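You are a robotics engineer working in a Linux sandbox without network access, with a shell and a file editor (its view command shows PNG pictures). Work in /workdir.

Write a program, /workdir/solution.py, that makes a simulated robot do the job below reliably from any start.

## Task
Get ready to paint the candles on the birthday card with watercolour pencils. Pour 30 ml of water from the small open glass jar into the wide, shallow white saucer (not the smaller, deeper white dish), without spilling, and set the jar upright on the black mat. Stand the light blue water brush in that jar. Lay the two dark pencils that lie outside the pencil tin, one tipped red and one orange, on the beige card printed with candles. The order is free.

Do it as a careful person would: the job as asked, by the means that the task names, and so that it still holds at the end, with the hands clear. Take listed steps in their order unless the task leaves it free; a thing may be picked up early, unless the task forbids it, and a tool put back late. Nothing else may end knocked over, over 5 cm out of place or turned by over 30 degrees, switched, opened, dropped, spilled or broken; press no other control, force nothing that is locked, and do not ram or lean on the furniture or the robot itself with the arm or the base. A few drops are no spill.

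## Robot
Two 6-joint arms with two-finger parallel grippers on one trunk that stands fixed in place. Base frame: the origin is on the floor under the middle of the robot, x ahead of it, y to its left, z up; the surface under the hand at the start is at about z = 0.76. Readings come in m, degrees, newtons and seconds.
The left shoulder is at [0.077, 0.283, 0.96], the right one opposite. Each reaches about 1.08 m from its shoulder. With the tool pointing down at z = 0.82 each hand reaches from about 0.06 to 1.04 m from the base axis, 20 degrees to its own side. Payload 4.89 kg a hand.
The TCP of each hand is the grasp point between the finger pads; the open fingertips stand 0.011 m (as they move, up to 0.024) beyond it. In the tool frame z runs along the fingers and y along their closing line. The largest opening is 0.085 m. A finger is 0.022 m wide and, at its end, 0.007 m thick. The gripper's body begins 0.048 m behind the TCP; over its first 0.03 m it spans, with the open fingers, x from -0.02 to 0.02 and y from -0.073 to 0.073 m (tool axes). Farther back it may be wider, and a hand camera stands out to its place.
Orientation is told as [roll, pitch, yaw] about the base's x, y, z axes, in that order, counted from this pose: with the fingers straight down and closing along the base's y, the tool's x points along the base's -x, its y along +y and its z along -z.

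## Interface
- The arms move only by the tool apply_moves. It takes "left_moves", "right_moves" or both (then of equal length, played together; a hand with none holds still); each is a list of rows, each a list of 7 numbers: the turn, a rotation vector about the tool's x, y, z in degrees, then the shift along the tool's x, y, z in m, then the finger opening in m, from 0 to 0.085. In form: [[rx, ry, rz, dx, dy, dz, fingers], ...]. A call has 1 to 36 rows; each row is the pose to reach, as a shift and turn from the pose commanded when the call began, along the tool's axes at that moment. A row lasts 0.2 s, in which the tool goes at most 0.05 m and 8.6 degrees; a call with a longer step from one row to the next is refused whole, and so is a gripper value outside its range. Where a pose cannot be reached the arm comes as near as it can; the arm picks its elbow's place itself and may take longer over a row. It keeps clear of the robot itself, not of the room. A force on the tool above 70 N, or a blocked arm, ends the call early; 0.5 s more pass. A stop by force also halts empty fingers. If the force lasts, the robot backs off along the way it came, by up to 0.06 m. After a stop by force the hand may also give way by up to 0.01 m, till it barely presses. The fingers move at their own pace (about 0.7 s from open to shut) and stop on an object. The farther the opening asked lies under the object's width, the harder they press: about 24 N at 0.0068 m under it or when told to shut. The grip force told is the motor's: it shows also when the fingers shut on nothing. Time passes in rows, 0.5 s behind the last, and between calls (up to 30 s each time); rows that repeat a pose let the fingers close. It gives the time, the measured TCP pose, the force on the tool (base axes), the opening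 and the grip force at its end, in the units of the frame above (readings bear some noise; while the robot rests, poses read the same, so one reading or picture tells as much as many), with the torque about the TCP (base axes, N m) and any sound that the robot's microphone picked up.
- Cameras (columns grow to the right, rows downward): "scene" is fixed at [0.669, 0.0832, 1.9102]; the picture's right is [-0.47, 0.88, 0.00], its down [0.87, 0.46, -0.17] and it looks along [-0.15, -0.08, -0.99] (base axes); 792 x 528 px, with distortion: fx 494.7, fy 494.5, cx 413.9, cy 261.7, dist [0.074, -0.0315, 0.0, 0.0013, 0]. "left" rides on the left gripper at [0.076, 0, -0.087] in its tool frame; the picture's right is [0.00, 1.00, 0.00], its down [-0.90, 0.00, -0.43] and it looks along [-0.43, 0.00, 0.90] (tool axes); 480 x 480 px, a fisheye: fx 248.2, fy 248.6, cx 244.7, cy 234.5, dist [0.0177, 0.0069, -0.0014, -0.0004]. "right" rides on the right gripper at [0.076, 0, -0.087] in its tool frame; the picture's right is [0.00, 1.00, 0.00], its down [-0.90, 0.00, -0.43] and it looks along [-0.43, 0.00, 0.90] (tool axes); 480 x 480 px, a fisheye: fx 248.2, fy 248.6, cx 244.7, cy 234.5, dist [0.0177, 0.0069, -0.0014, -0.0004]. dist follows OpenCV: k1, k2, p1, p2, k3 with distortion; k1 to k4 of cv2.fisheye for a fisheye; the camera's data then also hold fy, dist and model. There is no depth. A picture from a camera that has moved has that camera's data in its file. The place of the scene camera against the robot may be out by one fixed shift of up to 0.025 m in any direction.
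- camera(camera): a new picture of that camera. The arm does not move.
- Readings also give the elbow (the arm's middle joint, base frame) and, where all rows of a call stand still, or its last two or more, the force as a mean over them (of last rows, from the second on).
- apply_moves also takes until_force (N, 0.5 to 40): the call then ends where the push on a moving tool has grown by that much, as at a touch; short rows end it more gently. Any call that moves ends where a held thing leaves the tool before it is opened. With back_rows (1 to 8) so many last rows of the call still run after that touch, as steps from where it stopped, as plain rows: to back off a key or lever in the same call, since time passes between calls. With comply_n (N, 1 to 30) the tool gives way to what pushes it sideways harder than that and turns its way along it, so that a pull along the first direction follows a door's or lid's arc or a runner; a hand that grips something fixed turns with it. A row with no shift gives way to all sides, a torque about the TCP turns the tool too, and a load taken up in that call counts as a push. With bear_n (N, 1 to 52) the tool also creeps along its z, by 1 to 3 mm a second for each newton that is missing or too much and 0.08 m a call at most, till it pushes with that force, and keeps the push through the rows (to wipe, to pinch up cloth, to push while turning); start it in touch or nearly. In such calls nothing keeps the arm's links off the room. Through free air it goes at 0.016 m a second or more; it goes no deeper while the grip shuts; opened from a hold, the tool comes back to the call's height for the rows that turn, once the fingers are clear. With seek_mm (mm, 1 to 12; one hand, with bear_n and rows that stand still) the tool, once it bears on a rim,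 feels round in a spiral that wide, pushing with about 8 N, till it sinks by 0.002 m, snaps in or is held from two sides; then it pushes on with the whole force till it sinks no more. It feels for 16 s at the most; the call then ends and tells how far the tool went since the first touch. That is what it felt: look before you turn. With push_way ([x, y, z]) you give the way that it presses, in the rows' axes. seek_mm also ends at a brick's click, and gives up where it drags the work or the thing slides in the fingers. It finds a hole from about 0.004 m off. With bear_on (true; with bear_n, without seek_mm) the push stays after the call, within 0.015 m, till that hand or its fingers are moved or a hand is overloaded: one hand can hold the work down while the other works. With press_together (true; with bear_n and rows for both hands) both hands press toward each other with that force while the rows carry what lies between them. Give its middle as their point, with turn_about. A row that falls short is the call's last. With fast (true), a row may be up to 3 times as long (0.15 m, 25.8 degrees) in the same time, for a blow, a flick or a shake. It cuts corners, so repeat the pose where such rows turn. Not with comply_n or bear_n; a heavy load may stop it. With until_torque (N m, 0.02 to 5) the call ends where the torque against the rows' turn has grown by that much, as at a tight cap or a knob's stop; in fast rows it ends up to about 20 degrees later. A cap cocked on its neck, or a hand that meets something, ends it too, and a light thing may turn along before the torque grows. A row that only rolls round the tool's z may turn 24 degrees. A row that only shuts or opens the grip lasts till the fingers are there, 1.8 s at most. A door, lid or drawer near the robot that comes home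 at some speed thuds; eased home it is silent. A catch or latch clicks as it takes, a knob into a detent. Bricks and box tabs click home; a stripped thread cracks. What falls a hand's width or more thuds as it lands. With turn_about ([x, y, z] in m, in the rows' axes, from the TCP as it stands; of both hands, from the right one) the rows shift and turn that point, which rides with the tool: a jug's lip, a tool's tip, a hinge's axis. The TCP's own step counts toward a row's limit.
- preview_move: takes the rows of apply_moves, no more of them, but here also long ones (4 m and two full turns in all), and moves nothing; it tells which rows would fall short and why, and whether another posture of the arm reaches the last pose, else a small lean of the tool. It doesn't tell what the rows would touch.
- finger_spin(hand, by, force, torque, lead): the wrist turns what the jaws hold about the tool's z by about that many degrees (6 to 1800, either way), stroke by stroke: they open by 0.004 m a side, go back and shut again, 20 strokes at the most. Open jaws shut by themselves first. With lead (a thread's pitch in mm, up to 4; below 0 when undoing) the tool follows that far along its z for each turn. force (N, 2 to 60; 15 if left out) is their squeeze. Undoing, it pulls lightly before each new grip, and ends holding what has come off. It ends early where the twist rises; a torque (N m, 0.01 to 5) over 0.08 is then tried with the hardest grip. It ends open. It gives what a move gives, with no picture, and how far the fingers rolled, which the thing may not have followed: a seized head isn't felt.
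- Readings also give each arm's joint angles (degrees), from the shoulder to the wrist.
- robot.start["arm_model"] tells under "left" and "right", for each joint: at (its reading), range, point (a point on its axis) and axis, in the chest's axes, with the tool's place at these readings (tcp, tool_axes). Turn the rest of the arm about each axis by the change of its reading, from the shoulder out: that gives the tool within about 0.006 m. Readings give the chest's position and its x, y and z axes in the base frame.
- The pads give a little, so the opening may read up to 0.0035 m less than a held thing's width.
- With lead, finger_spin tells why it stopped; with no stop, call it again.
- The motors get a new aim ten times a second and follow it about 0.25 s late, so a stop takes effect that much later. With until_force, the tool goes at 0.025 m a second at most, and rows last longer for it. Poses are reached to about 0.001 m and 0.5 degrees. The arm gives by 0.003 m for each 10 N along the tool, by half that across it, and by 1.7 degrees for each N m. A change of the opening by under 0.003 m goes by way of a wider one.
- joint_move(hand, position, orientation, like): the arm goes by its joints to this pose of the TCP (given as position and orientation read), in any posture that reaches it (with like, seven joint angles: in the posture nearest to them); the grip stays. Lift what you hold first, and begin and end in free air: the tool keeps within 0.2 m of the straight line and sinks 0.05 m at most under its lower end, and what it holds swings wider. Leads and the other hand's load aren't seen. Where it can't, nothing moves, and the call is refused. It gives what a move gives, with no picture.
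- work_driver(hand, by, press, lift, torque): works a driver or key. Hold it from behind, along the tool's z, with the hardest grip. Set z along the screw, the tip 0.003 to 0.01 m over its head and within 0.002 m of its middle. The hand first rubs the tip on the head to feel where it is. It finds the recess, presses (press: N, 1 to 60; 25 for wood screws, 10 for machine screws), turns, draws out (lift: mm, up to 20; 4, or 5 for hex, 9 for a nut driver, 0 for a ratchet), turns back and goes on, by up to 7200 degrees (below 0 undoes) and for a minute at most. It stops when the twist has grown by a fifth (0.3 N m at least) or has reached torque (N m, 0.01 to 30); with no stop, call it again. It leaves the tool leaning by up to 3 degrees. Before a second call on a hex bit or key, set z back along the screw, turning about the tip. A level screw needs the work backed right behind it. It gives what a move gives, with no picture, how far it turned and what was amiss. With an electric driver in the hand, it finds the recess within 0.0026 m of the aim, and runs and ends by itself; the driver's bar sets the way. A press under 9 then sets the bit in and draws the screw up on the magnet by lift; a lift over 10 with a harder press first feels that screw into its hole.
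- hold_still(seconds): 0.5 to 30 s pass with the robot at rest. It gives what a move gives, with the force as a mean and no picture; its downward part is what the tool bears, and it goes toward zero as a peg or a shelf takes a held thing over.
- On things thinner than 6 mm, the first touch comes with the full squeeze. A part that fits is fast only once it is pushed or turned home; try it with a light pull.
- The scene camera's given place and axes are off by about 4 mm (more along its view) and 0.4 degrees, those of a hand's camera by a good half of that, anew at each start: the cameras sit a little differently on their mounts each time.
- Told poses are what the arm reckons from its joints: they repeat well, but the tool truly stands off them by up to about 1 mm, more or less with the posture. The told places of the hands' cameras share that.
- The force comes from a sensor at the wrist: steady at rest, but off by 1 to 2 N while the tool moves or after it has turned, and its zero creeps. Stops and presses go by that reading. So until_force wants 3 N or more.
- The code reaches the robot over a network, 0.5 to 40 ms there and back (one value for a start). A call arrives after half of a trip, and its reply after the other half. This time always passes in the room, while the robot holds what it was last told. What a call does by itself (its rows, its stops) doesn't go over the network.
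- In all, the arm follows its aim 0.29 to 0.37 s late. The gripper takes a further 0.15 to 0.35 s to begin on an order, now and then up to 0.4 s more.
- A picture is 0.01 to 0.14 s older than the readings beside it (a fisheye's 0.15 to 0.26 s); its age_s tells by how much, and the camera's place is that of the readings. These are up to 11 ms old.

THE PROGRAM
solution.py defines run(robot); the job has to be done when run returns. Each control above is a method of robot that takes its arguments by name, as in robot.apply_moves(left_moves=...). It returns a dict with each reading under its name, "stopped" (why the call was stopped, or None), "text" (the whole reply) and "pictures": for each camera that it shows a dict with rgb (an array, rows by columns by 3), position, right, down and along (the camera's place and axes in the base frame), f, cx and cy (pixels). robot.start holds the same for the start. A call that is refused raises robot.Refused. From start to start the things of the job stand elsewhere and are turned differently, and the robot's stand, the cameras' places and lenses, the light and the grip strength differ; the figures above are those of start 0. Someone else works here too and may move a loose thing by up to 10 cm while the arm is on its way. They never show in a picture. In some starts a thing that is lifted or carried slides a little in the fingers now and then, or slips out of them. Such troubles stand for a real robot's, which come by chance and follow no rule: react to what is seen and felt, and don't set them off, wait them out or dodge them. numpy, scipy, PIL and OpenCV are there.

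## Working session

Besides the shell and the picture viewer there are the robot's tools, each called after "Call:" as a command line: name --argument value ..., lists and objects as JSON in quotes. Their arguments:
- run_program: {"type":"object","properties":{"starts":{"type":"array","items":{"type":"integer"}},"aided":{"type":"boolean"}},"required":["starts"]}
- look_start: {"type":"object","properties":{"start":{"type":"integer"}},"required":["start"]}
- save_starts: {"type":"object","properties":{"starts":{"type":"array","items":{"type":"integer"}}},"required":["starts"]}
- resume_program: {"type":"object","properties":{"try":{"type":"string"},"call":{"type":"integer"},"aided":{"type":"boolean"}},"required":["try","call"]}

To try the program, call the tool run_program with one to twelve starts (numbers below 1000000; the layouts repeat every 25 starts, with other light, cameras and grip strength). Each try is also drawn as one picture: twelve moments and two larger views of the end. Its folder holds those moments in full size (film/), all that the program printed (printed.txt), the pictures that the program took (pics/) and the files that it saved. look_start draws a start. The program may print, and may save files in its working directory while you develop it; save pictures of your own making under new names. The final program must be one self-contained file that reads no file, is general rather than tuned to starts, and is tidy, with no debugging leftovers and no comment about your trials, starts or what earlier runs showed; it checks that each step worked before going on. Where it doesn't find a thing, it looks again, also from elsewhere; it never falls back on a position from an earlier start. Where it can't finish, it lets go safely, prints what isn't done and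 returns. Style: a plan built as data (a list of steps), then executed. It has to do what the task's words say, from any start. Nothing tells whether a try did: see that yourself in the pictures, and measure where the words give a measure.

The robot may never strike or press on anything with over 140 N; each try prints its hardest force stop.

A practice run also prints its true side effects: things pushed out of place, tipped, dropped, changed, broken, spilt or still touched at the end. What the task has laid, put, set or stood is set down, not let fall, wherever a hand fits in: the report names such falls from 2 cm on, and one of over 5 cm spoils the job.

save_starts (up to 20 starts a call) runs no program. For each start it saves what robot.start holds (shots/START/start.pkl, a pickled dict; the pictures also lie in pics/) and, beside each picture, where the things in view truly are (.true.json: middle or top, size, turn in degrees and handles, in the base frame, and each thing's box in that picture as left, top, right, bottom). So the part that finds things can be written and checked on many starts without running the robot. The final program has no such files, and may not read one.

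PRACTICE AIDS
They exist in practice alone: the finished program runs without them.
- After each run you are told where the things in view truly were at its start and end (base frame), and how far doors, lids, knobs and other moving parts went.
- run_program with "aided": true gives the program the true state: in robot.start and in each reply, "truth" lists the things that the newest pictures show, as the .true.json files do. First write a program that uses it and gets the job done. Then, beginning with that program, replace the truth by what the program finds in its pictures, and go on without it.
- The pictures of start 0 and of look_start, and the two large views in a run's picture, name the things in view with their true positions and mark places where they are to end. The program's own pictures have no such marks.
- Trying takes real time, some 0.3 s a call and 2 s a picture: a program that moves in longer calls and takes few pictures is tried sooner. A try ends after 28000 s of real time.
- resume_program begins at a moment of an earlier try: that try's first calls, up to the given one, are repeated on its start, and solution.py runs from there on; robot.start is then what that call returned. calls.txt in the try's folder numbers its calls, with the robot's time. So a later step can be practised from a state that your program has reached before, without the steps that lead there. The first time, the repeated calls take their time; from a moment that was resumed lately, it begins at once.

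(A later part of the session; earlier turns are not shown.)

```bash
cd /workdir/dev; cat p5_rods.py
```

```text
# ----------------------------------------------------------------------------- brush and pencils

BRUSH_LIFT = 0.065          # clears the jar
BRUSH_SLOPE = 40            # of the brush as it rests on the jar's floor and rim
BRUSH_GIRTH = 0.015         # of its barrel between the fingers
BRUSH_SEAT = 0.0195         # from the TCP to the axis of the held brush
PENCIL_LIFT = 0.036         # clears all that lies on the table but the jar
LANES = (0.02, -0.02, 0.045, -0.045)    # for pencils, beside the card's middle line; the best first


def fingertips_at(tips):
    """The hand's pose when the lowest edges of its nearly shut fingertips are at this pose."""
    lift = 0.011 * abs(np.sin(np.radians(tips.pitch)))
    return tips._replace(at=tips.at + [0, 0, lift] + FINGERTIP * turn(tips.yaw, tips.pitch)[:, 2])


def brush_room(desk, at, yaw):
    """How far a hand stays from the brush that stands in the jar."""
    if desk.brush_tip is None:
        return np.inf
    head, parts = ahead_of(at, yaw, HEAD_AHEAD), (desk.brush_tip, (desk.brush_tip + desk.known["jar"].at) / 2)
    return np.minimum(*(clearance(part, head, yaw, HEAD_SIZE) for part in parts))


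def meets_jar(desk, pose):
    """Whether a hand that is down at the table would touch the jar or the brush in it."""
    return (clearance(desk.known["jar"].at, pose.at, pose.yaw, HAND_SIZE) < JAR_RADIUS + 0.01
            or brush_room(desk, pose.at, pose.yaw) < 0.012)


def ensure_held(arm, width):
    if not max(width - 0.004, arm.opening + 0.0015) < arm.gap < width + 0.0025:
        raise Trouble("the fingers do not hold what they should")


def release(arm, opening, rise):
    arm.grip(opening)
    arm.move(arm.within_reach(raised(arm.pose, rise)), pace=0.02)


def pinch(desk, name, plan, width, squeeze, lift):
    """Picks a thin thing up with the fingertips, after moving the jar aside if that is too close.
    Returns the arm and the pose at which it took hold."""
    for landmark in ("jar", "card"):
        desk.where(landmark)
    arm, grasp = desk.approach(name, partial(plan, desk), [0.13, 0.05])
    if meets_jar(desk, grasp) and desk.brush_tip is None:
        desk.choose_spots()
        set_jar_down(desk)
        arm, grasp = desk.approach(name, partial(plan, desk), [0.13, 0.05])
    if meets_jar(desk, grasp):
        raise Trouble(f"the jar stands too close to the {name}")
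    arm.move(raised(grasp, 0.05), width + 0.016)
    arm.grip(width + 0.016)
    if arm.feel(raised(grasp, 0.003), pace=0.004):
        desk.blocked.append(grasp.at)
        raise Trouble(f"something lies in the way to the {name}")
    arm.move(grasp)
    arm.grip(squeeze)
    ensure_held(arm, width)
    arm.move(raised(grasp, lift), pace=0.015)
    ensure_held(arm, width)
    return arm, grasp


def brush_hand(butt, yaw, slope):
    """The hand's pose that puts the held brush's butt there."""
    return Pose(butt + turn(yaw, -slope) @ [BRUSH_HOLD, 0, BRUSH_SEAT], yaw, -slope)


def brush_way_in(jar, yaw):
    """The hand's poses with the brush over the jar, inside it, and leaning on its floor and rim."""
    butts = [(-0.011, JAR_HEIGHT + 0.018, BRUSH_SLOPE / 2), (-0.011, JAR_FLOOR + 0.022, BRUSH_SLOPE),
             (-0.0265, JAR_FLOOR + 0.005, BRUSH_SLOPE)]
    return [brush_hand(point(ahead_of(jar.at, yaw, ahead), MAT_Z + up), yaw, slope) for ahead, up, slope in butts]


def lean_options(desk, arm, grasp):
    """Costs of the headings in which the brush could lean out of the jar. It is best not carried
    across the jar, and does not hang over the card."""
    jar, options = desk.known["jar"], []
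    for lean in arm.facing(jar.at) + np.arange(-135, 136, 15):
        across_jar = ramp(abs(wrap(lean - bearing(grasp.at[:2] - jar.at))), 30, 150)
        over_card = ramp(abs(wrap(lean - bearing(desk.known["card"].at - jar.at))), 70, 0)
        cost = arm.strain(*brush_way_in(jar, lean)) + abs(lean - grasp.yaw) / 600 + across_jar + over_card
        options.append((cost, lean))
    return options


def plan_brush_grasp(desk, brush):
    butt = point(ahead_of(brush.at, brush.angle, -BRUSH_LENGTH / 2), desk.surface(brush.at) + BRUSH_WIDTH / 2)
    options = []
    for arm, flip in product(desk.arms, (-360, 0, 360)):
        grasp = brush_hand(butt, brush.angle + flip, 0)
        cost = arm.strain(grasp, raised(grasp, BRUSH_LIFT)) + distance(arm.base[:2], brush.at)
        options.append((cost + min(lean_options(desk, arm, grasp))[0], (arm, grasp)))
    return cheapest(options, "take the brush to the jar")


def stand_brush(desk):
    arm, grasp = pinch(desk, "brush", plan_brush_grasp, BRUSH_GIRTH, 0.007, BRUSH_LIFT)
    del desk.known["brush"]
    for _ in range(3):
        jar = desk.known["jar"]
        over, inside_jar, resting = brush_way_in(jar, cheapest(lean_options(desk, arm, grasp), "reach the jar"))
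        arm.move(over, pace=0.02)
        ensure_held(arm, BRUSH_GIRTH)
        seen = desk.sight("jar", [arm.look()])
        if not seen:
            break
        if distance(seen.at, jar.at) < 0.006:
            if not arm.feel(inside_jar):
                arm.feel(resting, pace=0.002)
            arm.grip(0.02)
            arm.grip(0.045)
            arm.move(arm.within_reach(arm.pose._replace(at=arm.pose.at - 0.07 * arm.axes[:, 2])), pace=0.02)
            return
    arm.move(raised(grasp, BRUSH_LIFT), pace=0.02)
    raise Trouble("the jar is no longer under the brush")


def brush_is_in_jar(desk):
    jar, view = desk.inspect("jar", height=0.96)
    desk.brush_tip = find_standing_brush(view, jar)
    return desk.brush_tip is not None


def lay_options(desk, arm, grasp, overhang):
    """Costs of the poses at which a pencil could be let go on the card; its middle lies overhang
    ahead of the fingertips."""
    card, options = desk.known["card"], []
    for (rank, aside), flip in product(enumerate(LANES), (-180, 0, 180)):
        lane, yaw = ahead_of(card.at, card.angle + 90, aside), card.angle + flip
        pose = fingertips_at(Pose(point(ahead_of(lane, yaw, -overhang), CARD_Z + 0.0025), yaw, grasp.pitch))
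        free = all(abs((lane - other.at) @ heading(other.angle + 90)) > 0.028 for other in desk.laid)
        if free and not meets_jar(desk, pose):
            options.append((rank / 4 + arm.strain(pose, raised(pose, 0.05)) + abs(yaw - grasp.yaw) / 300, pose))
    return options


def plan_pencil_grasp(desk, pencil):
    """Takes the pencil by its middle unless something is in the way there."""
    options, z = [], desk.surface(pencil.at) + 0.0005
    for arm, flip, pitch, overhang in product(desk.arms, (-360, -180, 0, 180, 360), (0, -15, -30),
                                              (0, -0.03, 0.03, -0.06, 0.06)):
        yaw = pencil.angle + flip
        grasp = fingertips_at(Pose(point(ahead_of(pencil.at, yaw, -overhang), z), yaw, pitch))
        cost = arm.strain(grasp, raised(grasp, 0.05)) + distance(arm.base[:2], pencil.at)
        cost += 50 * abs(overhang) - pitch / 15 + sum(5 for at in desk.blocked if distance(at, grasp.at) < 0.02)
        if cost < np.inf and not meets_jar(desk, grasp):
            options += [(cost + onward, (arm, grasp)) for onward, _ in lay_options(desk, arm, grasp, overhang)]
    return cheapest(options, "take the pencil to the card")


def way_round(desk, arm, goal, overhang):
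    """The corners of a short way for a held pencil. It keeps hand and pencil off jar and brush, and
    as far as it can leads over flat ground, where a pencil that slips is easily picked up again."""
    start, end = (np.r_[pose.at[:2], pose.yaw] for pose in (arm.pose, goal))
    scatter = np.random.default_rng(0).uniform(-1, 1, (20000, 4, 3)) * [0.3, 0.3, (end - start)[2] / 3]
    corners = np.linspace(start, end, 4) + scatter * np.array([0, 1, 1, 0])[:, None]
    ways = np.column_stack([np.interp(np.arange(31) / 10, range(4), row) for row in np.eye(4)]) @ corners
    yaws, legs = ways[..., 2], np.linalg.norm(np.gradient(ways * [1, 1, 0.001], axis=1), axis=-1)
    obstacles = [(desk.known["jar"], 0.06, 1000), (desk.known["jar"], 0.12, 20), (desk.known["tin"], 0.12, 40),
                 (desk.known.get("saucer"), 0.07, 40)] + [(pencil, 0.035, 100) for pencil in desk.laid]
    toll = 1 + 1000 * np.maximum(0.03 - brush_room(desk, ways, yaws), 0)
    for thing, radius, weight in filter(lambda obstacle: obstacle[0], obstacles):
        gaps = clearance(thing.at, ahead_of(ways, yaws, overhang), yaws, (PENCIL_LENGTH, 0))
        toll = toll + weight * np.maximum(radius - gaps, 0)
    for way in ways[np.argsort((legs * toll).sum(1))[:200]]:
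        poses = [Pose(point(place, arm.pose.at[2]), place[2], goal.pitch) for place in way]
        if arm.strain(*poses) < np.inf:
            return poses[10::10]
    raise Trouble("no way to carry the pencil to the card")


def carry_pencil(desk, arm, overhang):
    """Takes the held pencil to the card, wherever that is now, and lowers it."""
    for _ in range(3):
        card, goal = desk.known["card"], cheapest(lay_options(desk, arm, arm.pose, overhang), "reach the card")
        for pose in way_round(desk, arm, goal, overhang):
            arm.move(pose, pace=0.03)
            ensure_held(arm, PENCIL_WIDTH)
        seen = find_card(arm.look(), around(card.at, 0.12), least=0.25)
        if not seen or distance(seen[0].at, card.at) < 0.012:
            break
        desk.known["card"] = seen[0]
    arm.feel(goal)
    ensure_held(arm, PENCIL_WIDTH)


def lay_pencil(desk):
    arm, grasp = pinch(desk, "pencil", plan_pencil_grasp, PENCIL_WIDTH, 0.0, PENCIL_LIFT)
    overhang = (desk.known["pencil"].at - arm.fingertips[:2]) @ heading(grasp.yaw)
    try:
        carry_pencil(desk, arm, overhang)
    finally:
        desk.known["pencil"] = Sighting(ahead_of(arm.fingertips, arm.pose.yaw, overhang), wrap(arm.pose.yaw), 0.0)
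        desk.left_at.append(desk.known["pencil"])
    release(arm, PENCIL_WIDTH + 0.016, 0.04)
    desk.next_pencil()


def pencils_on_card(desk):
    card, view = desk.inspect("card", height=0.96)
    desk.laid = [pencil for pencil in find_pencils(view, around(card.at, 0.1))
                 if pencil.score > 0.5 and desk.on_card(pencil)]
    return len(desk.laid)
```

```bash
cd /workdir/dev; cat p6_plan.py hook.py inject.py
```

```text
# -------------------------------------------------------------------------------------- the plan

ATTEMPTS = 6


def make_plan():
    look = Step("find the mat and a clear spot on it", Desk.survey, lambda desk: bool(desk.spots), [])
    pour = Step("pour 30 ml of water from the jar into the saucer", pour_water, water_is_poured, [look])
    jar = Step("set the jar upright on the mat", set_jar_down, jar_is_on_mat, [look])
    brush = Step("stand the water brush in the jar", stand_brush, brush_is_in_jar, [jar])
    first = Step("lay one pencil on the card", lay_pencil, lambda desk: pencils_on_card(desk) >= 1, [look])
    both = Step("lay both pencils on the card", lay_pencil, lambda desk: pencils_on_card(desk) >= 2, [first])
    # A step that comes a second time is only checked, unless its work has been disturbed.
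    return [look, pour, jar, brush, first, both, brush]


def rescue_jar(desk):
    """Rights a jar that is still in the fingers and takes it back to the mat."""
    if desk.hold and desk.hold.arm.grip(0) > 0.06:
        desk.hold.firm = False
        desk.hold.check()
        set_jar_down(desk)


def let_go(desk):
    """Sets down whatever a hand still holds and lifts the open hand clear."""
    for arm in desk.arms:
        if arm.opening == OPEN:
            continue
        if arm.grip(arm.opening) > arm.opening + 0.003:
            arm.feel(fingertips_at(arm.pose._replace(at=point(arm.fingertips, TABLE_Z))))
            if desk.hold:
                release_jar(desk)
            else:
                release(arm, min(arm.gap + 0.016, OPEN), 0.06)
        else:
            release(arm, arm.opening, 0.06)
        desk.hold = None
        arm.grip(OPEN)


def attempt(desk, work, remedies=(rescue_jar, let_go)):
    """Returns what work(desk) does; after trouble it makes the hands safe and returns None."""
    try:
        return work(desk)
    except (Trouble, desk.robot.Refused) as trouble:
        print(f"Trouble: {trouble}")
    for remedy in remedies:
        attempt(desk, remedy, remedies=())
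    return None


def achieve(desk, step):
    """Repeats a step's action until its check passes."""
    for _ in range(ATTEMPTS):
        if attempt(desk, step.check):
            return True
        attempt(desk, step.action)
    return bool(attempt(desk, step.check))


def execute(plan, desk):
    """Works through the plan. Returns the steps that could not be done."""
    undone = []
    for step in plan:
        if step not in undone and (any(need in undone for need in step.needs) or not achieve(desk, step)):
            undone.append(step)
    return undone


def run(robot):
    desk = Desk(robot)
    undone = execute(make_plan(), desk)
    attempt(desk, lambda desk: desk.use(None))
    for step in undone:
        print(f"Not done: {step.goal}")
    if not undone:
        print(f"Done; about {desk.poured:.0f} ml poured.")


# ---- development hook
import pickle as _pickle, sys as _sys
_META=[]; TRUTH={}; _ST={'n':0,'last':None}
def log(*a):
    with open('log.txt','a') as f: _b.print('%3d %5.1f %4.0f'%(_ST['n'],_ST['last']['t'],_time.time()-_ST.setdefault('t0',_time.time())),*[np.round(x,4) if isinstance(x,(np.ndarray,float)) else x for x in a],file=f)
class _Spy:
    def __init__(s,robot):
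        s._r=robot; s.start=robot.start; s.Refused=robot.Refused; _ST['last']=robot.start; s._note(robot.start)
    def _note(s,rep):
        for t in rep.get('truth') or []:
            if t['name']!='craft mat' or 'top' in t: TRUTH[t['name']]=t
    def __getattr__(s,name):
        def call(**kw):
            rep=(_inject(s,kw) if name=='apply_moves' and '_inject' in globals() else None) or getattr(s._r,name)(**kw); _ST['n']+=1; s._note(rep)
            if _ST['n']>globals().get('LIMIT',420): raise SystemExit('too long')
            if 't' in rep: _ST['last']=rep
            if rep.get('stopped'): log('STOP',rep['stopped'][:150],rep.get('left_force'),rep.get('right_force'))
            for k,v in rep.items():
                if any(w in k for w in ('reach','sound','hear','micro','short')): log('NOTE',k,v)
            if name=='camera':
                f=_sys._getframe(); st=[]
                while f and len(st)<9: st.append(f.f_code.co_name); f=f.f_back
                L=_ST['last']; c=kw['camera']
                keep=('water jar','mixing saucer','craft mat','water brush','scarlet pencil','orange pencil','birthday card')
                _META.append(dict(n=_ST['n'],cam=c,stack=st[2:],tag='/'.join(x for x in st[2:6] if x not in ('attempt','achieve','execute','<lambda>','run')),t=L['t'],fresh=[t['name'] for t in rep.get('truth') or []],truth={k:v for k,v in TRUTH.items() if k in keep},
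                    reading={k:v for k,v in L.items() if k.startswith(c+'_')},pic={k:v for k,v in rep['pictures'][c].items() if k!='rgb'}))
                _log_view(_META[-1])
                _pickle.dump(_META,open('meta.pkl','wb'))
            return rep
        return call
def _log_view(m):
    if 'take_jar' in m['stack']: _ST['p0']=None
    if 'check' in m['stack']:
        c=m['cam']; r=m['reading']; T=TRUTH['water jar']; Q=Rotation.from_euler('xyz',r[c+'_orientation'],degrees=True).as_matrix()@TOOL_DOWN
        y,p=bearing(Q[:,1])-90,bearing([-Q[2,2],Q[2,0]])
        if _ST['p0'] is None: _ST['p0']=p
        log('  hold',m['stack'][2],np.round((np.array(T['centre'])-r[c+'_position'])@turn(y,p-_ST['p0'])*1000),'tilt',T['tilt'],'hand %.1f'%(p-_ST['p0']),'gap',r[c+'_finger_gap'],'y%.0f p%.0f'%(y,p))
import builtins as _b,time as _time
def print(*a): log('PRINT',*a); _b.print(*a)
_sight=Desk.sight
def _s(self,name,views,area=None):
    t=_time.time(); r=_sight(self,name,views,area)
    ns={'mat':['craft mat'],'card':['birthday card'],'saucer':['mixing saucer'],'jar':['water jar'],'brush':['water brush'],'pencil':['scarlet pencil','orange pencil']}[name]
    log('sight',name,len(views),'NONE' if not r else '%s %.0f s%.2f err %.0f'%(np.round(r.at,3),r.angle,r.score,1000*min([distance(r.at,(TRUTH[n].get('centre') or TRUTH[n]['top'])[:2]) for n in ns if n in TRUTH]+[9])),'%.1fs'%(_time.time()-t))
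    return r
Desk.sight=_s
_run=run
_jih=jar_in_hand
def jar_in_hand(view,guess,may_swing):
    s,m=_jih(view,guess,may_swing)
    if m<0.55 or distance(s.foot,guess.foot)>0.003 or abs(s.pitch-guess.pitch)>1: log('    seat',np.round(s.foot*1000+[0,0,26]),'p%.1f r%.1f m%.2f'%(s.pitch,s.roll,m))
    return s,m
_pr=pool_radius
def pool_radius(v,s):
    r=_pr(v,s)
    if r: log('pool %.2f'%(r*1000))
    return r
_spj=saucer_past_jar
def saucer_past_jar(v,j,a):
    r=_spj(v,j,a); log('sight past', 'NONE' if not r else 's%.2f err %.0f'%(r[0].score,1000*distance(r[0].at,TRUTH['mixing saucer']['centre'][:2]))); return r
def run(robot):
    _run(_Spy(robot))


LIMIT=520
def _inject(spy,kw):
    f=_sys._getframe(); st=[]
    while f and len(st)<9: st.append(f.f_code.co_name); f=f.f_back
    rng=_ST.setdefault('rng',np.random.default_rng(int(abs(spy.start['left_position'][0])*1e4)))
    k=[k for k in kw if k.endswith('_moves')][0]; rows=kw[k]
    if st[3]!='move' or st[4] not in ('carry_pencil','stand_brush'): return
    c=_ST[st[4]]=_ST.get(st[4],0)+1
    if (st[4],c) not in (('carry_pencil',2),('carry_pencil',6),('stand_brush',1)): return
    n=max(1,int(len(rows)*rng.uniform(0.15,0.7)))
    spy._r.apply_moves(**{k:rows[:n]+[rows[n-1][:6]+[0.03]]*3+[rows[n-1]]})
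    rep=spy._r.apply_moves(**{k:[[0]*6+[rows[0][6]]]})
    return dict(rep,stopped='INJECTED drop')
```

```bash
cd /workdir/dev; cat p2_arm.py p3_desk.py p4_jar.py
```

```text
# ------------------------------------------------------------------------------------------ arms

OPEN = 0.085
FINGERTIP = 0.024           # how far nearly shut fingertips stand beyond the TCP
TRAVEL_Z = 0.93             # an empty hand crosses the work area above this height


class Arm:
    """One arm with its gripper and camera, moved through poses in the base frame."""

    HAND, WRIST, SIDESTEP, SPAN = 0.242, 0.1, 0.134, 0.813

    def __init__(self, robot, side):
        self.robot, self.side = robot, side
        self.sign = 1 if side == "left" else -1
        self.base = np.add(robot.start["chest position"], robot.start["arm_model"][side]["point"][0])
        self.rest = Pose(np.array([0.38, 0.52 * self.sign, 1.06]), 0.0, 0.0)
        self.reading = robot.start
        self.opening = OPEN
        self.pose = Pose(None, 0.0, 0.0)
        self.camera_offset, self.white_balance = np.zeros(3), np.ones(3)
        self._adopt_reading(1.0)

    @property
    def gap(self):
        return self.reading[self.side + "_finger_gap"]

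    @property
    def fingertips(self):
        return self.pose.at + FINGERTIP * self.axes[:, 2]

    def measured(self):
        angles = self.reading[self.side + "_orientation"]
        axes = Rotation.from_euler("xyz", angles, degrees=True).as_matrix() @ TOOL_DOWN
        return np.array(self.reading[self.side + "_position"]), axes

    def _adopt_reading(self, share):
        """Rows count from the commanded pose; draws the record of it toward the measured one."""
        at, axes = self.measured()
        if share == 1.0:
            self.at, self.axes = at, axes
            yaw = self.pose.yaw + wrap(bearing(axes[:, 1]) - 90 - self.pose.yaw)
            self.pose = Pose(at, yaw, bearing([-axes[2, 2], axes[2, 0]]))
        else:
            error = Rotation.from_matrix(axes @ self.axes.T).as_rotvec()
            self.axes = Rotation.from_rotvec(share * error).as_matrix() @ self.axes
            self.at = self.at + share * (at - self.at)

    def facing(self, xy):
        """The yaw at which the hand points along the arm when it is over xy."""
        way = np.subtract(xy[:2], self.base[:2])
        sidestep = min(1.0, self.SIDESTEP / np.linalg.norm(way))
        return bearing(way) + self.sign * np.degrees(np.arcsin(sidestep))

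    def strain(self, *poses):
        """How awkward the worst of these poses is: about 0 to 1, infinite if out of reach."""
        worst = 0.0
        for pose in poses:
            up = turn(pose.yaw, pose.pitch)[:, 2]
            wrist = pose.at + self.HAND * up
            facing = self.facing(wrist)
            across = point(heading(facing + 90), 0)
            link = np.cross(across, up)
            forearm_end = wrist - self.WRIST * link / np.linalg.norm(link)
            way = forearm_end - self.base
            stretch = np.linalg.norm(way - across * (way @ across))
            ahead = way[:2] @ heading(facing)
            roll = abs(pose.yaw - facing)
            if stretch > self.SPAN or ahead < 0.1 or roll > 160 or forearm_end[2] < TABLE_Z + 0.125:
                return np.inf
            worst = max(worst, (stretch - 0.78) / 0.033, (0.25 - ahead) / 0.15, (roll - 110) / 50)
        return worst

    def follow(self, poses, opening=None, **options):
        """Goes through the poses, one a row. Returns why it stopped early, or None."""
        self.opening = self.opening if opening is None else opening
        calls = -(-len(poses) // 36)
        for part in np.array_split(np.arange(len(poses)), calls):
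            rows = []
            for index in part:
                pose = poses[index]
                axes = turn(pose.yaw, pose.pitch) @ TOOL_DOWN
                spin = Rotation.from_matrix(self.axes.T @ axes).as_rotvec(degrees=True)
                rows.append(np.r_[spin, self.axes.T @ (pose.at - self.at), self.opening].tolist())
            self.reading = self.robot.apply_moves(**{self.side + "_moves": rows}, **options)
            self.pose, self.at, self.axes = pose, pose.at, axes
            if self.reading["stopped"]:
                self._adopt_reading(1.0)
                return self.reading["stopped"]
            if any("out of reach" in key for key in self.reading):
                self._adopt_reading(1.0)
                if distance(self.at, pose.at) > 0.004:
                    return "out of reach"
            elif distance(self.measured()[0], pose.at) > 0.012:
                self._adopt_reading(1.0)
                return "off its way"
            elif pose.at[2] > TABLE_Z + 0.04:
                self._adopt_reading(0.3)
        return None

    def line(self, goal, pace, spin, ease=True):
        """Rows from here to goal, of at most pace metres and spin degrees each."""
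        start = self.pose
        steps = max(distance(start.at, goal.at) / pace,
                    np.hypot(goal.yaw - start.yaw, goal.pitch - start.pitch) / spin)
        count = max(1, int(np.ceil(steps * (np.pi / 2 if ease else 1))))
        shares = np.arange(1, count + 1) / count
        if ease:
            shares = (1 - np.cos(np.pi * shares)) / 2
        return [between(start, goal, share) for share in shares]

    def move(self, goal, opening=None, pace=0.046, spin=8.0):
        stopped = self.follow(self.line(goal, pace, spin), opening)
        if stopped:
            raise Trouble(f"the {self.side} hand did not get there: {stopped}")

    def feel(self, goal, force=5.0, pace=0.003):
        """Creeps toward goal. Returns True if something was touched on the way."""
        return bool(self.follow(self.line(goal, pace, 3.0, ease=False), until_force=force))

    def grip(self, opening):
        self.follow([self.pose], opening)
        return self.gap

    def travel(self, goal):
        """Takes the empty hand to goal, over the top of whatever stands between."""
        if distance(self.pose.at[:2], goal.at[:2]) > 0.06 or abs(self.pose.yaw - goal.yaw) > 30:
            for end in (self.pose, goal):
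                if end.at[2] < TRAVEL_Z - 0.005:
                    self.move(self.within_reach(end._replace(at=point(end.at, TRAVEL_Z))))
        self.move(goal, OPEN)

    def within_reach(self, pose):
        """The pose itself, or one shifted along the arm as far as it takes to reach it."""
        inward = point(-heading(self.facing(pose.at)), 0)
        options = [pose._replace(at=pose.at + way * shift * inward)
                   for shift in np.arange(0, 0.2, 0.01) for way in (1, -1)]
        return next((option for option in options if self.strain(option) < np.inf), pose)

    def park(self):
        if distance(self.pose.at, self.rest.at) > 0.01:
            self.travel(self.rest)

    def look(self):
        return View(self.robot.camera(camera=self.side)["pictures"][self.side], self)


# ------------------------------------------------------------------------------------- the table

WORK_AREA = [(0.15, 1.15), (-0.55, 0.75)]
MAT_AREA = [(0.55, 1.1), (-0.1, 0.45)]      # where the middle of the mat may be
LOOKOUTS = {"left": [(0.62, 0.18, 1.14, -20), (0.80, 0.18, 1.06, -25), (0.47, 0.36, 1.10, 0)],
            "right": [(0.62, -0.13, 1.14, -20), (0.80, -0.05, 1.06, -25), (0.47, -0.1, 1.10, 0)]}
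LOOKOUT_SHIFTS = [(0, 0, 0), (-0.05, -0.1, -0.06), (0.05, 0.1, -0.06)]
HAND_SIZE = (0.044, 0.135)                  # of a pinching hand, up to the height of the jar
HEAD_SIZE, HEAD_AHEAD = (0.14, 0.15), -0.03  # of hand and camera higher up, and where their middle is


def inside(xy, sheet, size, margin=0.0):
    """Whether xy lies on a rectangular sheet, at least margin from its edges."""
    offset = point(xy[:2] - sheet.at, 0) @ turn(sheet.angle)
    return bool(np.all(np.abs(offset[:2]) < np.divide(size, 2) - margin))


def clearance(place, middle, angle, size):
    """How far a place lies outside a rectangle; either may be given many at a time."""
    (x, y), (cos, sin) = np.moveaxis(place[..., :2] - middle[..., :2], -1, 0), heading(angle)
    along, across = np.abs(cos * x + sin * y), np.abs(cos * y - sin * x)
    return np.hypot(np.maximum(along - size[0] / 2, 0), np.maximum(across - size[1] / 2, 0))


def ahead_of(place, angle, by):
    return place[..., :2] + by * np.moveaxis(heading(angle), 0, -1)


def cheapest(options, what):
    """Of (cost, choice) pairs, the choice that costs least."""
    cost, choice = min(options, key=lambda option: option[0], default=(np.inf, None))
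    if cost == np.inf:
        raise Trouble(f"no way to {what}")
    return choice


class Known(dict):
    """The latest sighting of each thing."""

    def __missing__(self, name):
        raise Trouble(f"the {name} is not to be found")


class Desk:
    """The two arms, and what they have seen of the table and done to it."""

    def __init__(self, robot):
        self.robot = robot
        self.arms = [Arm(robot, "left"), Arm(robot, "right")]
        self.known = Known()
        self.surveys = 0
        self.mat_points = None      # a grid on the mat ...
        self.bare = False           # ... and which of its points have been seen bare
        self.spots = []             # clear places on the mat for the jar, the best first
        self.hold = None            # a JarHold while the jar is in a hand
        self.lug_yaws = []          # yaws of a hand at which it met the jar's wire lugs ...
        self.clear_yaws = []        # ... and at which it did not
        self.kept = JAR_ML          # ml left in the jar by the farthest tilt so far
        self.poured = 0.0           # ml seen in the saucer
        self.brush_tip = None       # (x, y) of the bristles while the brush stands in the jar
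        self.pencils = []           # other sightings of loose pencils
        self.left_at = []           # about where pencils have left the fingers
        self.blocked = []           # where the fingers met something on their way down
        self.laid = []              # the pencils seen on the card

    def use(self, arm):
        for other in self.arms:
            if other is not arm:
                other.park()
        return arm

    def survey(self):
        """Looks over the whole table, each time from somewhat different places."""
        views = []
        for arm in self.arms:
            for *at, pitch in LOOKOUTS[arm.side]:
                pose = Pose(np.add(at, LOOKOUT_SHIFTS[self.surveys % len(LOOKOUT_SHIFTS)]), 0.0, pitch)
                self.use(arm).travel(arm.within_reach(pose))
                views.append(arm.look())
            if not self.surveys:
                arm.camera_offset, arm.white_balance = camera_shift(views[-3:-1]), colour_gains(views[-3])
                for view in views[-3:]:
                    view.calibrate(arm)
        self.surveys += 1
        if "mat" not in self.known and not self.sight("mat", views, MAT_AREA):
            return
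        on_mat = [(middle - size / 2, middle + size / 2) for middle, size in zip(self.known["mat"].at, MAT_SIZE)]
        for name in ("card", "jar", "brush"):
            self.sight(name, views, on_mat) or self.sight(name, views, WORK_AREA)
        self.sight("saucer", views, WORK_AREA)
        self.pencils = [pencil for view in views for pencil in self.loose_pencils(view, WORK_AREA)]
        self.next_pencil()
        self.mat_points, bare, self.known["tin"] = map_mat(views[0], self.known["mat"])
        self.bare = self.bare | bare
        self.choose_spots()

    def choose_spots(self):
        """Ranks places for the jar: roomy, near the saucer, and clear of a hand at brush or pencil."""
        places = self.mat_points[::3, ::3].reshape(-1, 2)
        room = MAT_CELL * ndimage.distance_transform_edt(np.pad(self.bare, 1))[1:-1:3, 1:-1:3].ravel()
        cost = places[:, 0] + 0.3 * np.linalg.norm(places - self.known.get("saucer", self.known["mat"]).at, axis=1)
        rods = [(pencil, PENCIL_LENGTH, 0.0) for pencil in [self.known.get("pencil"), *self.pencils]]
        for rod, length, hold in rods + [(self.known.get("brush"), BRUSH_LENGTH, BRUSH_HOLD - BRUSH_LENGTH / 2)]:
            if rod:
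                room = np.minimum(room, clearance(places, rod.at, rod.angle, (length, 0)))
                elbow_room = clearance(places, ahead_of(rod.at, rod.angle, hold), rod.angle, HAND_SIZE)
                cost += (1.0 if hold else 0.03) * ramp(elbow_room, 0.06, 0.045)
        cost -= 4 * np.minimum(room, 0.062)
        self.spots = []
        for index in np.argsort(cost):
            if room[index] > 0.05 and all(distance(places[index], spot) > 0.02 for spot in self.spots):
                self.spots.append(places[index])

    def sight(self, name, views, area=None):
        """Looks for a thing in pictures, by default near its last place. Returns it, or None."""
        finder = {"mat": find_mat, "card": find_card, "saucer": find_saucer, "jar": find_jar,
                  "brush": find_brush, "pencil": self.loose_pencils}[name]
        last = self.known.pop(name, None)
        found = [thing for view in views for thing in finder(view, area or around(last.at, 0.12))]
        if found:
            found.sort(key=lambda thing: -thing.score)
            best = [thing for thing in found if thing.score > 0.8 * found[0].score]
            self.known[name] = found[0] if area else min(best, key=lambda thing: distance(thing.at, last.at))
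        return self.known.get(name)

    def next_pencil(self):
        """Turns to the likeliest of the pencils from the last survey that have not been tried."""
        self.known.pop("pencil", None)
        if self.pencils:
            best = self.known["pencil"] = max(self.pencils, key=lambda pencil: pencil.score)
            self.pencils = [pencil for pencil in self.pencils if distance(pencil.at, best.at) > 0.02]

    def loose_pencils(self, view, area):
        """A pencil shows poorly on the dark mat, so a faint sighting counts where one has been left."""
        def credible(pencil):
            return pencil.score > 0.8 or any(
                distance(pencil.at, left.at) < 0.1 and abs(wrap(pencil.angle - left.angle, 180)) < 25
                for left in self.left_at)

        return [pencil for pencil in find_pencils(view, area) if credible(pencil) and not self.on_card(pencil)]

    def on_card(self, pencil):
        ends = [pencil.at + way * PENCIL_LENGTH / 2 * heading(pencil.angle) for way in (1, -1)]
        return "card" in self.known and all(inside(end, self.known["card"], CARD_SIZE) for end in ends)

    def surface(self, xy):
        return MAT_Z if inside(xy, self.where("mat"), MAT_SIZE, -0.015) else TABLE_Z

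    def where(self, name):
        """The thing as last seen; if it is lost, the table is searched for it."""
        for _ in LOOKOUT_SHIFTS:
            if name not in self.known:
                self.survey()
        return self.known[name]

    def look_at(self, xy, height=TRAVEL_Z, swing=0):
        """Takes a hand over xy and returns its picture."""
        options = []
        for arm, pitch, back in product(self.arms, (-25, -10), np.arange(0, 0.3, 0.02)):
            yaw = arm.facing(xy) + swing
            pose = Pose(point(xy - back * heading(yaw), height), yaw, pitch)
            detour = distance(arm.pose.at, pose.at) + (distance(arm.pose.at, arm.rest.at) < 0.01) * 0.3
            options.append((0.3 * arm.strain(pose) + 10 * back + (pitch + 25) / 50 + detour, (arm, pose)))
        arm, pose = cheapest(options, "look there")
        self.use(arm).travel(pose)
        return arm.look()

    def inspect(self, name, height=TRAVEL_Z):
        """Looks at a thing from close by, wherever it is now. Returns it and the picture."""
        for swing in (0, 30, -30):
            view = self.look_at(self.where(name).at, height, swing)
            if self.sight(name, [view]):
                return self.known[name], view
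        raise Trouble(f"the {name} cannot be made out from close by")

    def approach(self, name, plan, heights):
        """Brings a hand down over a thing in stages and aims anew from a picture at each.
        plan(sighting) gives the arm and its grasp. Returns them."""
        for _ in range(4):
            thing = self.where(name)
            arm, grasp = plan(thing)
            for height in heights:
                self.use(arm).travel(arm.within_reach(raised(grasp, height)))
                last, thing = thing, self.sight(name, [arm.look()])
                if not thing or distance(thing.at, last.at) > 0.012 or abs(wrap(thing.angle - last.angle, 180)) > 10:
                    break
                grasp = Pose(grasp.at + point(thing.at - last.at, 0), grasp.yaw + wrap(thing.angle - last.angle, 180),
                             grasp.pitch)
            else:
                return arm, grasp
        raise Trouble(f"the {name} is never where it was last seen")


# --------------------------------------------------------------------------------------- the jar

POUR_ML, POUR_TOLERANCE = 30.0, 4.0
JAR_ML = 70.0               # what the jar is taken to hold until the saucer tells otherwise
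JAR_KEEPS = [(24, 59), (30.5, 55), (40, 50.3), (47, 46), (72, 32)]      # ml, the tilt that leaves them in
SAUCER_HOLDS = [(0.032, 0), (0.0408, 23.5), (0.043, 30), (0.047, 41)]   # the pool's radius, ml
JAR_GRIP = 0.022            # height of the TCP over the jar's foot, about that of its centre of mass
JAR_HOVER = 0.053           # from the grasp up to where the fingers are clear of the rim
JAR_CARRY_Z = MAT_Z + 0.023
POUR_PITCH = -25            # of the hand on the upright jar; its camera then sees into the mouth
STEEPEST_PITCH = -44


class JarHold:
    """The jar in a hand. A jar's Pose is that of the middle of its foot, with its tilt as the pitch."""

    def __init__(self, arm, firm):
        self.arm, self.grasp = arm, arm.pose
        self.firm = firm            # whether the jar sits well enough to pour with
        self.seat = Seat(np.array([0, 0, MAT_Z - arm.pose.at[2]]), arm.pose.pitch, 0.0)

    @property
    def pose(self):
        hand = self.arm.pose
        tilt = hand.pitch - self.seat.pitch
        return Pose(hand.at + turn(hand.yaw, tilt) @ self.seat.foot, hand.yaw, tilt)

    def hand(self, jar):
        return jar_hand(jar, self.seat.pitch, self.seat.foot)

    def move(self, jar, pace=0.02, spin=5.0):
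        """Takes the jar to a pose, then looks how it sits in the fingers. Returns the picture."""
        self.arm.move(self.hand(jar), pace=pace, spin=spin)
        return self.check()

    def check(self):
        if self.arm.gap < 0.06:
            raise Trouble("the jar has slipped out of the fingers")
        view = self.arm.look()
        rim_in_sight = self.seat.pitch > POUR_PITCH - 7
        seat, match = jar_in_hand(view, self.seat, may_swing=rim_in_sight)
        if match < 0.45:        # it has probably slid down to its rim, unless the view is poor anyway
            seat = self.seat._replace(foot=point(self.seat.foot, -0.048)) if rim_in_sight else self.seat
        slid, swung = distance(seat.foot, self.seat.foot), abs(seat.pitch - self.seat.pitch)
        if slid > 0.003 or swung > 0.8:
            self.seat = between(self.seat, seat, 1.0 if slid > 0.005 or swung > 2 else 0.5)
        self.firm &= distance(seat.foot, [0, 0, -JAR_GRIP]) < 0.012 and -7 < seat.pitch - POUR_PITCH < 10
        return view

    def carry(self, xy, yaw):
        """Carries the jar upright and low, in short legs. Returns the last picture."""
        goal = Pose(point(xy, JAR_CARRY_Z), yaw, 0.0)
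        for _ in range(50):
            jar = self.pose
            if jar.at[2] < JAR_CARRY_Z - 0.004 or abs(jar.pitch) > 4:
                self.move(Pose(point(jar.at, JAR_CARRY_Z), jar.yaw, 0.0), pace=0.008, spin=3)
                continue
            legs = np.ceil(max(distance(jar.at, goal.at) / 0.045, abs(jar.yaw - yaw) / 25, 1))
            view = self.move(between(jar, goal, 1 / legs)._replace(pitch=0.0))
            if distance(self.pose.at, goal.at) < 0.005:
                return view
        raise Trouble("the jar does not stay put in the fingers")


def jar_hand(jar, pitch, foot=(0, 0, -JAR_GRIP)):
    return Pose(jar.at - turn(jar.yaw, jar.pitch) @ foot, jar.yaw, max(pitch + jar.pitch, STEEPEST_PITCH - 1))


def pouring(saucer, yaw, tilt):
    """The jar's pose with its lip over the saucer's middle and its foot just clear of the rim."""
    lip = point(saucer, JAR_CARRY_Z + JAR_HEIGHT * np.cos(np.radians(tilt)))
    return Pose(lip - turn(yaw, tilt) @ [JAR_RADIUS, 0, JAR_HEIGHT], yaw, tilt)


def pour_options(arm, saucer):
    yaws = [(abs(swing) / 60, arm.facing(saucer) + swing) for swing in range(-60, 61, 15)]
    return [(cost + arm.strain(*(jar_hand(pouring(saucer, yaw, tilt), POUR_PITCH) for tilt in (0, 30, 58))), yaw)
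            for cost, yaw in yaws]


def stand_options(arm, xy, pitch, yaws=range(-60, 61, 5)):
    """Costs of the yaws at which the arm might take or leave an upright jar at xy."""
    grasps = [jar_hand(Pose(point(xy, MAT_Z), yaw, 0), pitch) for yaw in yaws]
    return [(arm.strain(grasp, raised(grasp, JAR_HOVER)) + abs(grasp.yaw - arm.facing(xy)) / 60, grasp.yaw)
            for grasp in grasps]


def plan_jar_grasp(desk, to_pour, jar):
    """Where no grasp will do to pour with, this is one to fetch the jar nearer with."""
    options = []
    for arm, pitch in product(desk.arms, (POUR_PITCH, -32, -38, STEEPEST_PITCH)):
        spots = [min(stand_options(arm, spot, pitch))[0] + rank / 3 for rank, spot in enumerate(desk.spots[:5])]
        onward = min(spots + [4]) + (POUR_PITCH - pitch) / 20
        if to_pour:
            onward += min(min(pour_options(arm, desk.known["saucer"].at))[0], 6) if pitch == POUR_PITCH else 6
        for cost, yaw in stand_options(arm, jar.at, pitch):
            cost += sum(10 * ramp(abs(wrap(yaw - lug, 180)), 65, 20) for lug in desk.lug_yaws)
            cost += min((ramp(abs(wrap(yaw - clear, 180)), 0, 20) for clear in desk.clear_yaws), default=0)
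            options.append((cost + onward, (arm, jar_hand(Pose(point(jar.at, MAT_Z), yaw, 0), pitch))))
    return cheapest(options, "reach the jar")


def take_jar(desk, to_pour):
    """Grips the jar, if possible by its bare glass. Two wire lugs stand out from its neck; they are
    felt as a touch on the way down or as too wide a grip, and the hand then tries another side."""
    plan = partial(plan_jar_grasp, desk, to_pour)
    for _ in range(4):
        arm, grasp = desk.approach("jar", plan, [0.15, 0.09])
        arm.move(raised(grasp, JAR_HOVER - 0.003))
        touched = arm.feel(grasp)
        if touched:
            arm.move(raised(arm.pose, 0.002))
        if arm.grip(0) < 0.066:
            raise Trouble("the fingers missed the jar")
        clean = not touched and arm.gap < 2 * JAR_RADIUS + 0.002
        (desk.clear_yaws if clean else desk.lug_yaws).append(grasp.yaw)
        other_side = plan(desk.known["jar"])[1].yaw
        if clean or any(abs(wrap(other_side - lug, 180)) < 30 for lug in desk.lug_yaws):
            desk.hold = JarHold(arm, firm=clean and grasp.pitch == POUR_PITCH)
            return
        release(arm, OPEN, JAR_HOVER)
    raise Trouble("the fingers meet the jar's lugs from every side")


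def set_jar_down(desk):
    """Stands the jar on a clear spot of the mat or, failing that, back where it was taken from."""
    if not desk.hold:
        take_jar(desk, to_pour=False)
    hold, arm, taken = desk.hold, desk.hold.arm, []
    for spot in [*desk.spots, hold.grasp.at[:2]]:
        cost, yaw = min(stand_options(arm, spot, hold.seat.pitch))
        if cost == np.inf or any(distance(spot, other) < 0.08 for other in taken):
            continue
        hold.carry(spot, yaw)
        arm.feel(arm.pose._replace(at=point(arm.pose.at, MAT_Z + JAR_GRIP - 0.005)), pace=0.002)
        if hold.pose.at[2] < MAT_Z + 0.006 or not hold.firm:
            release_jar(desk)
            return
        taken.append(spot)
    raise Trouble("no spot on the mat is clear for the jar")


def release_jar(desk):
    hold, desk.hold = desk.hold, None
    swing = hold.arm.pose.yaw - hold.grasp.yaw
    desk.lug_yaws, desk.clear_yaws = ([yaw + swing for yaw in yaws] for yaws in (desk.lug_yaws, desk.clear_yaws))
    desk.known["jar"] = Sighting(hold.pose.at[:2], 0.0, 0.0)
    release(hold.arm, OPEN, JAR_HOVER)


def tip_jar(desk, saucer, yaw):
    """Tips the jar, ever more slowly, to the tilt at which it keeps all but the missing water."""
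    hold, (amounts, tilts) = desk.hold, np.transpose(JAR_KEEPS)
    water = desk.kept + desk.poured if desk.poured else JAR_ML
    target = np.interp(water - POUR_ML, amounts, tilts)
    for _ in range(14):
        missing = target - hold.pose.pitch
        if missing < 0.6 or not hold.firm:
            break
        stride = missing if missing < 6 else min(missing / 2, 15)
        hold.move(pouring(saucer, yaw, hold.pose.pitch + stride), pace=0.005, spin=stride / 8)
        if stride == missing and hold.pose.pitch < target + 1:
            desk.robot.hold_still(seconds=3)
            hold.check()
        desk.kept = min(desk.kept, np.interp(-hold.pose.pitch, -tilts, amounts))
    for tilt, spin in zip(hold.pose.pitch * np.array([0.9, 0.65, 0.33, 0]), (1, 2, 3, 3)):
        hold.move(pouring(saucer, yaw, tilt), pace=0.005, spin=spin)


def pour_water(desk):
    desk.where("saucer")
    take_jar(desk, to_pour=True)
    hold = desk.hold
    for _ in range(3):
        saucer = desk.known["saucer"]
        cost, yaw = min(pour_options(hold.arm, saucer.at))
        if cost == np.inf or not hold.firm:
            break
        view = hold.carry(saucer.at - 0.01 * heading(yaw), yaw)
        seen = saucer_past_jar(view, hold.pose, around(saucer.at, 0.12))
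        if not seen:
            break
        desk.known["saucer"] = seen[0]
        if distance(seen[0].at, saucer.at) < 0.009:
            tip_jar(desk, saucer.at, yaw)
            break
    set_jar_down(desk)


def water_is_poured(desk):
    saucer, view = desk.inspect("saucer")
    desk.poured = np.interp(pool_radius(view, saucer), *np.transpose(SAUCER_HOLDS))
    return desk.poured > POUR_ML - POUR_TOLERANCE


def jar_is_on_mat(desk):
    jar, _ = desk.inspect("jar")
    return (inside(jar.at, desk.where("mat"), MAT_SIZE, JAR_RADIUS)
            and not inside(jar.at, desk.where("card"), CARD_SIZE, -JAR_RADIUS))
```

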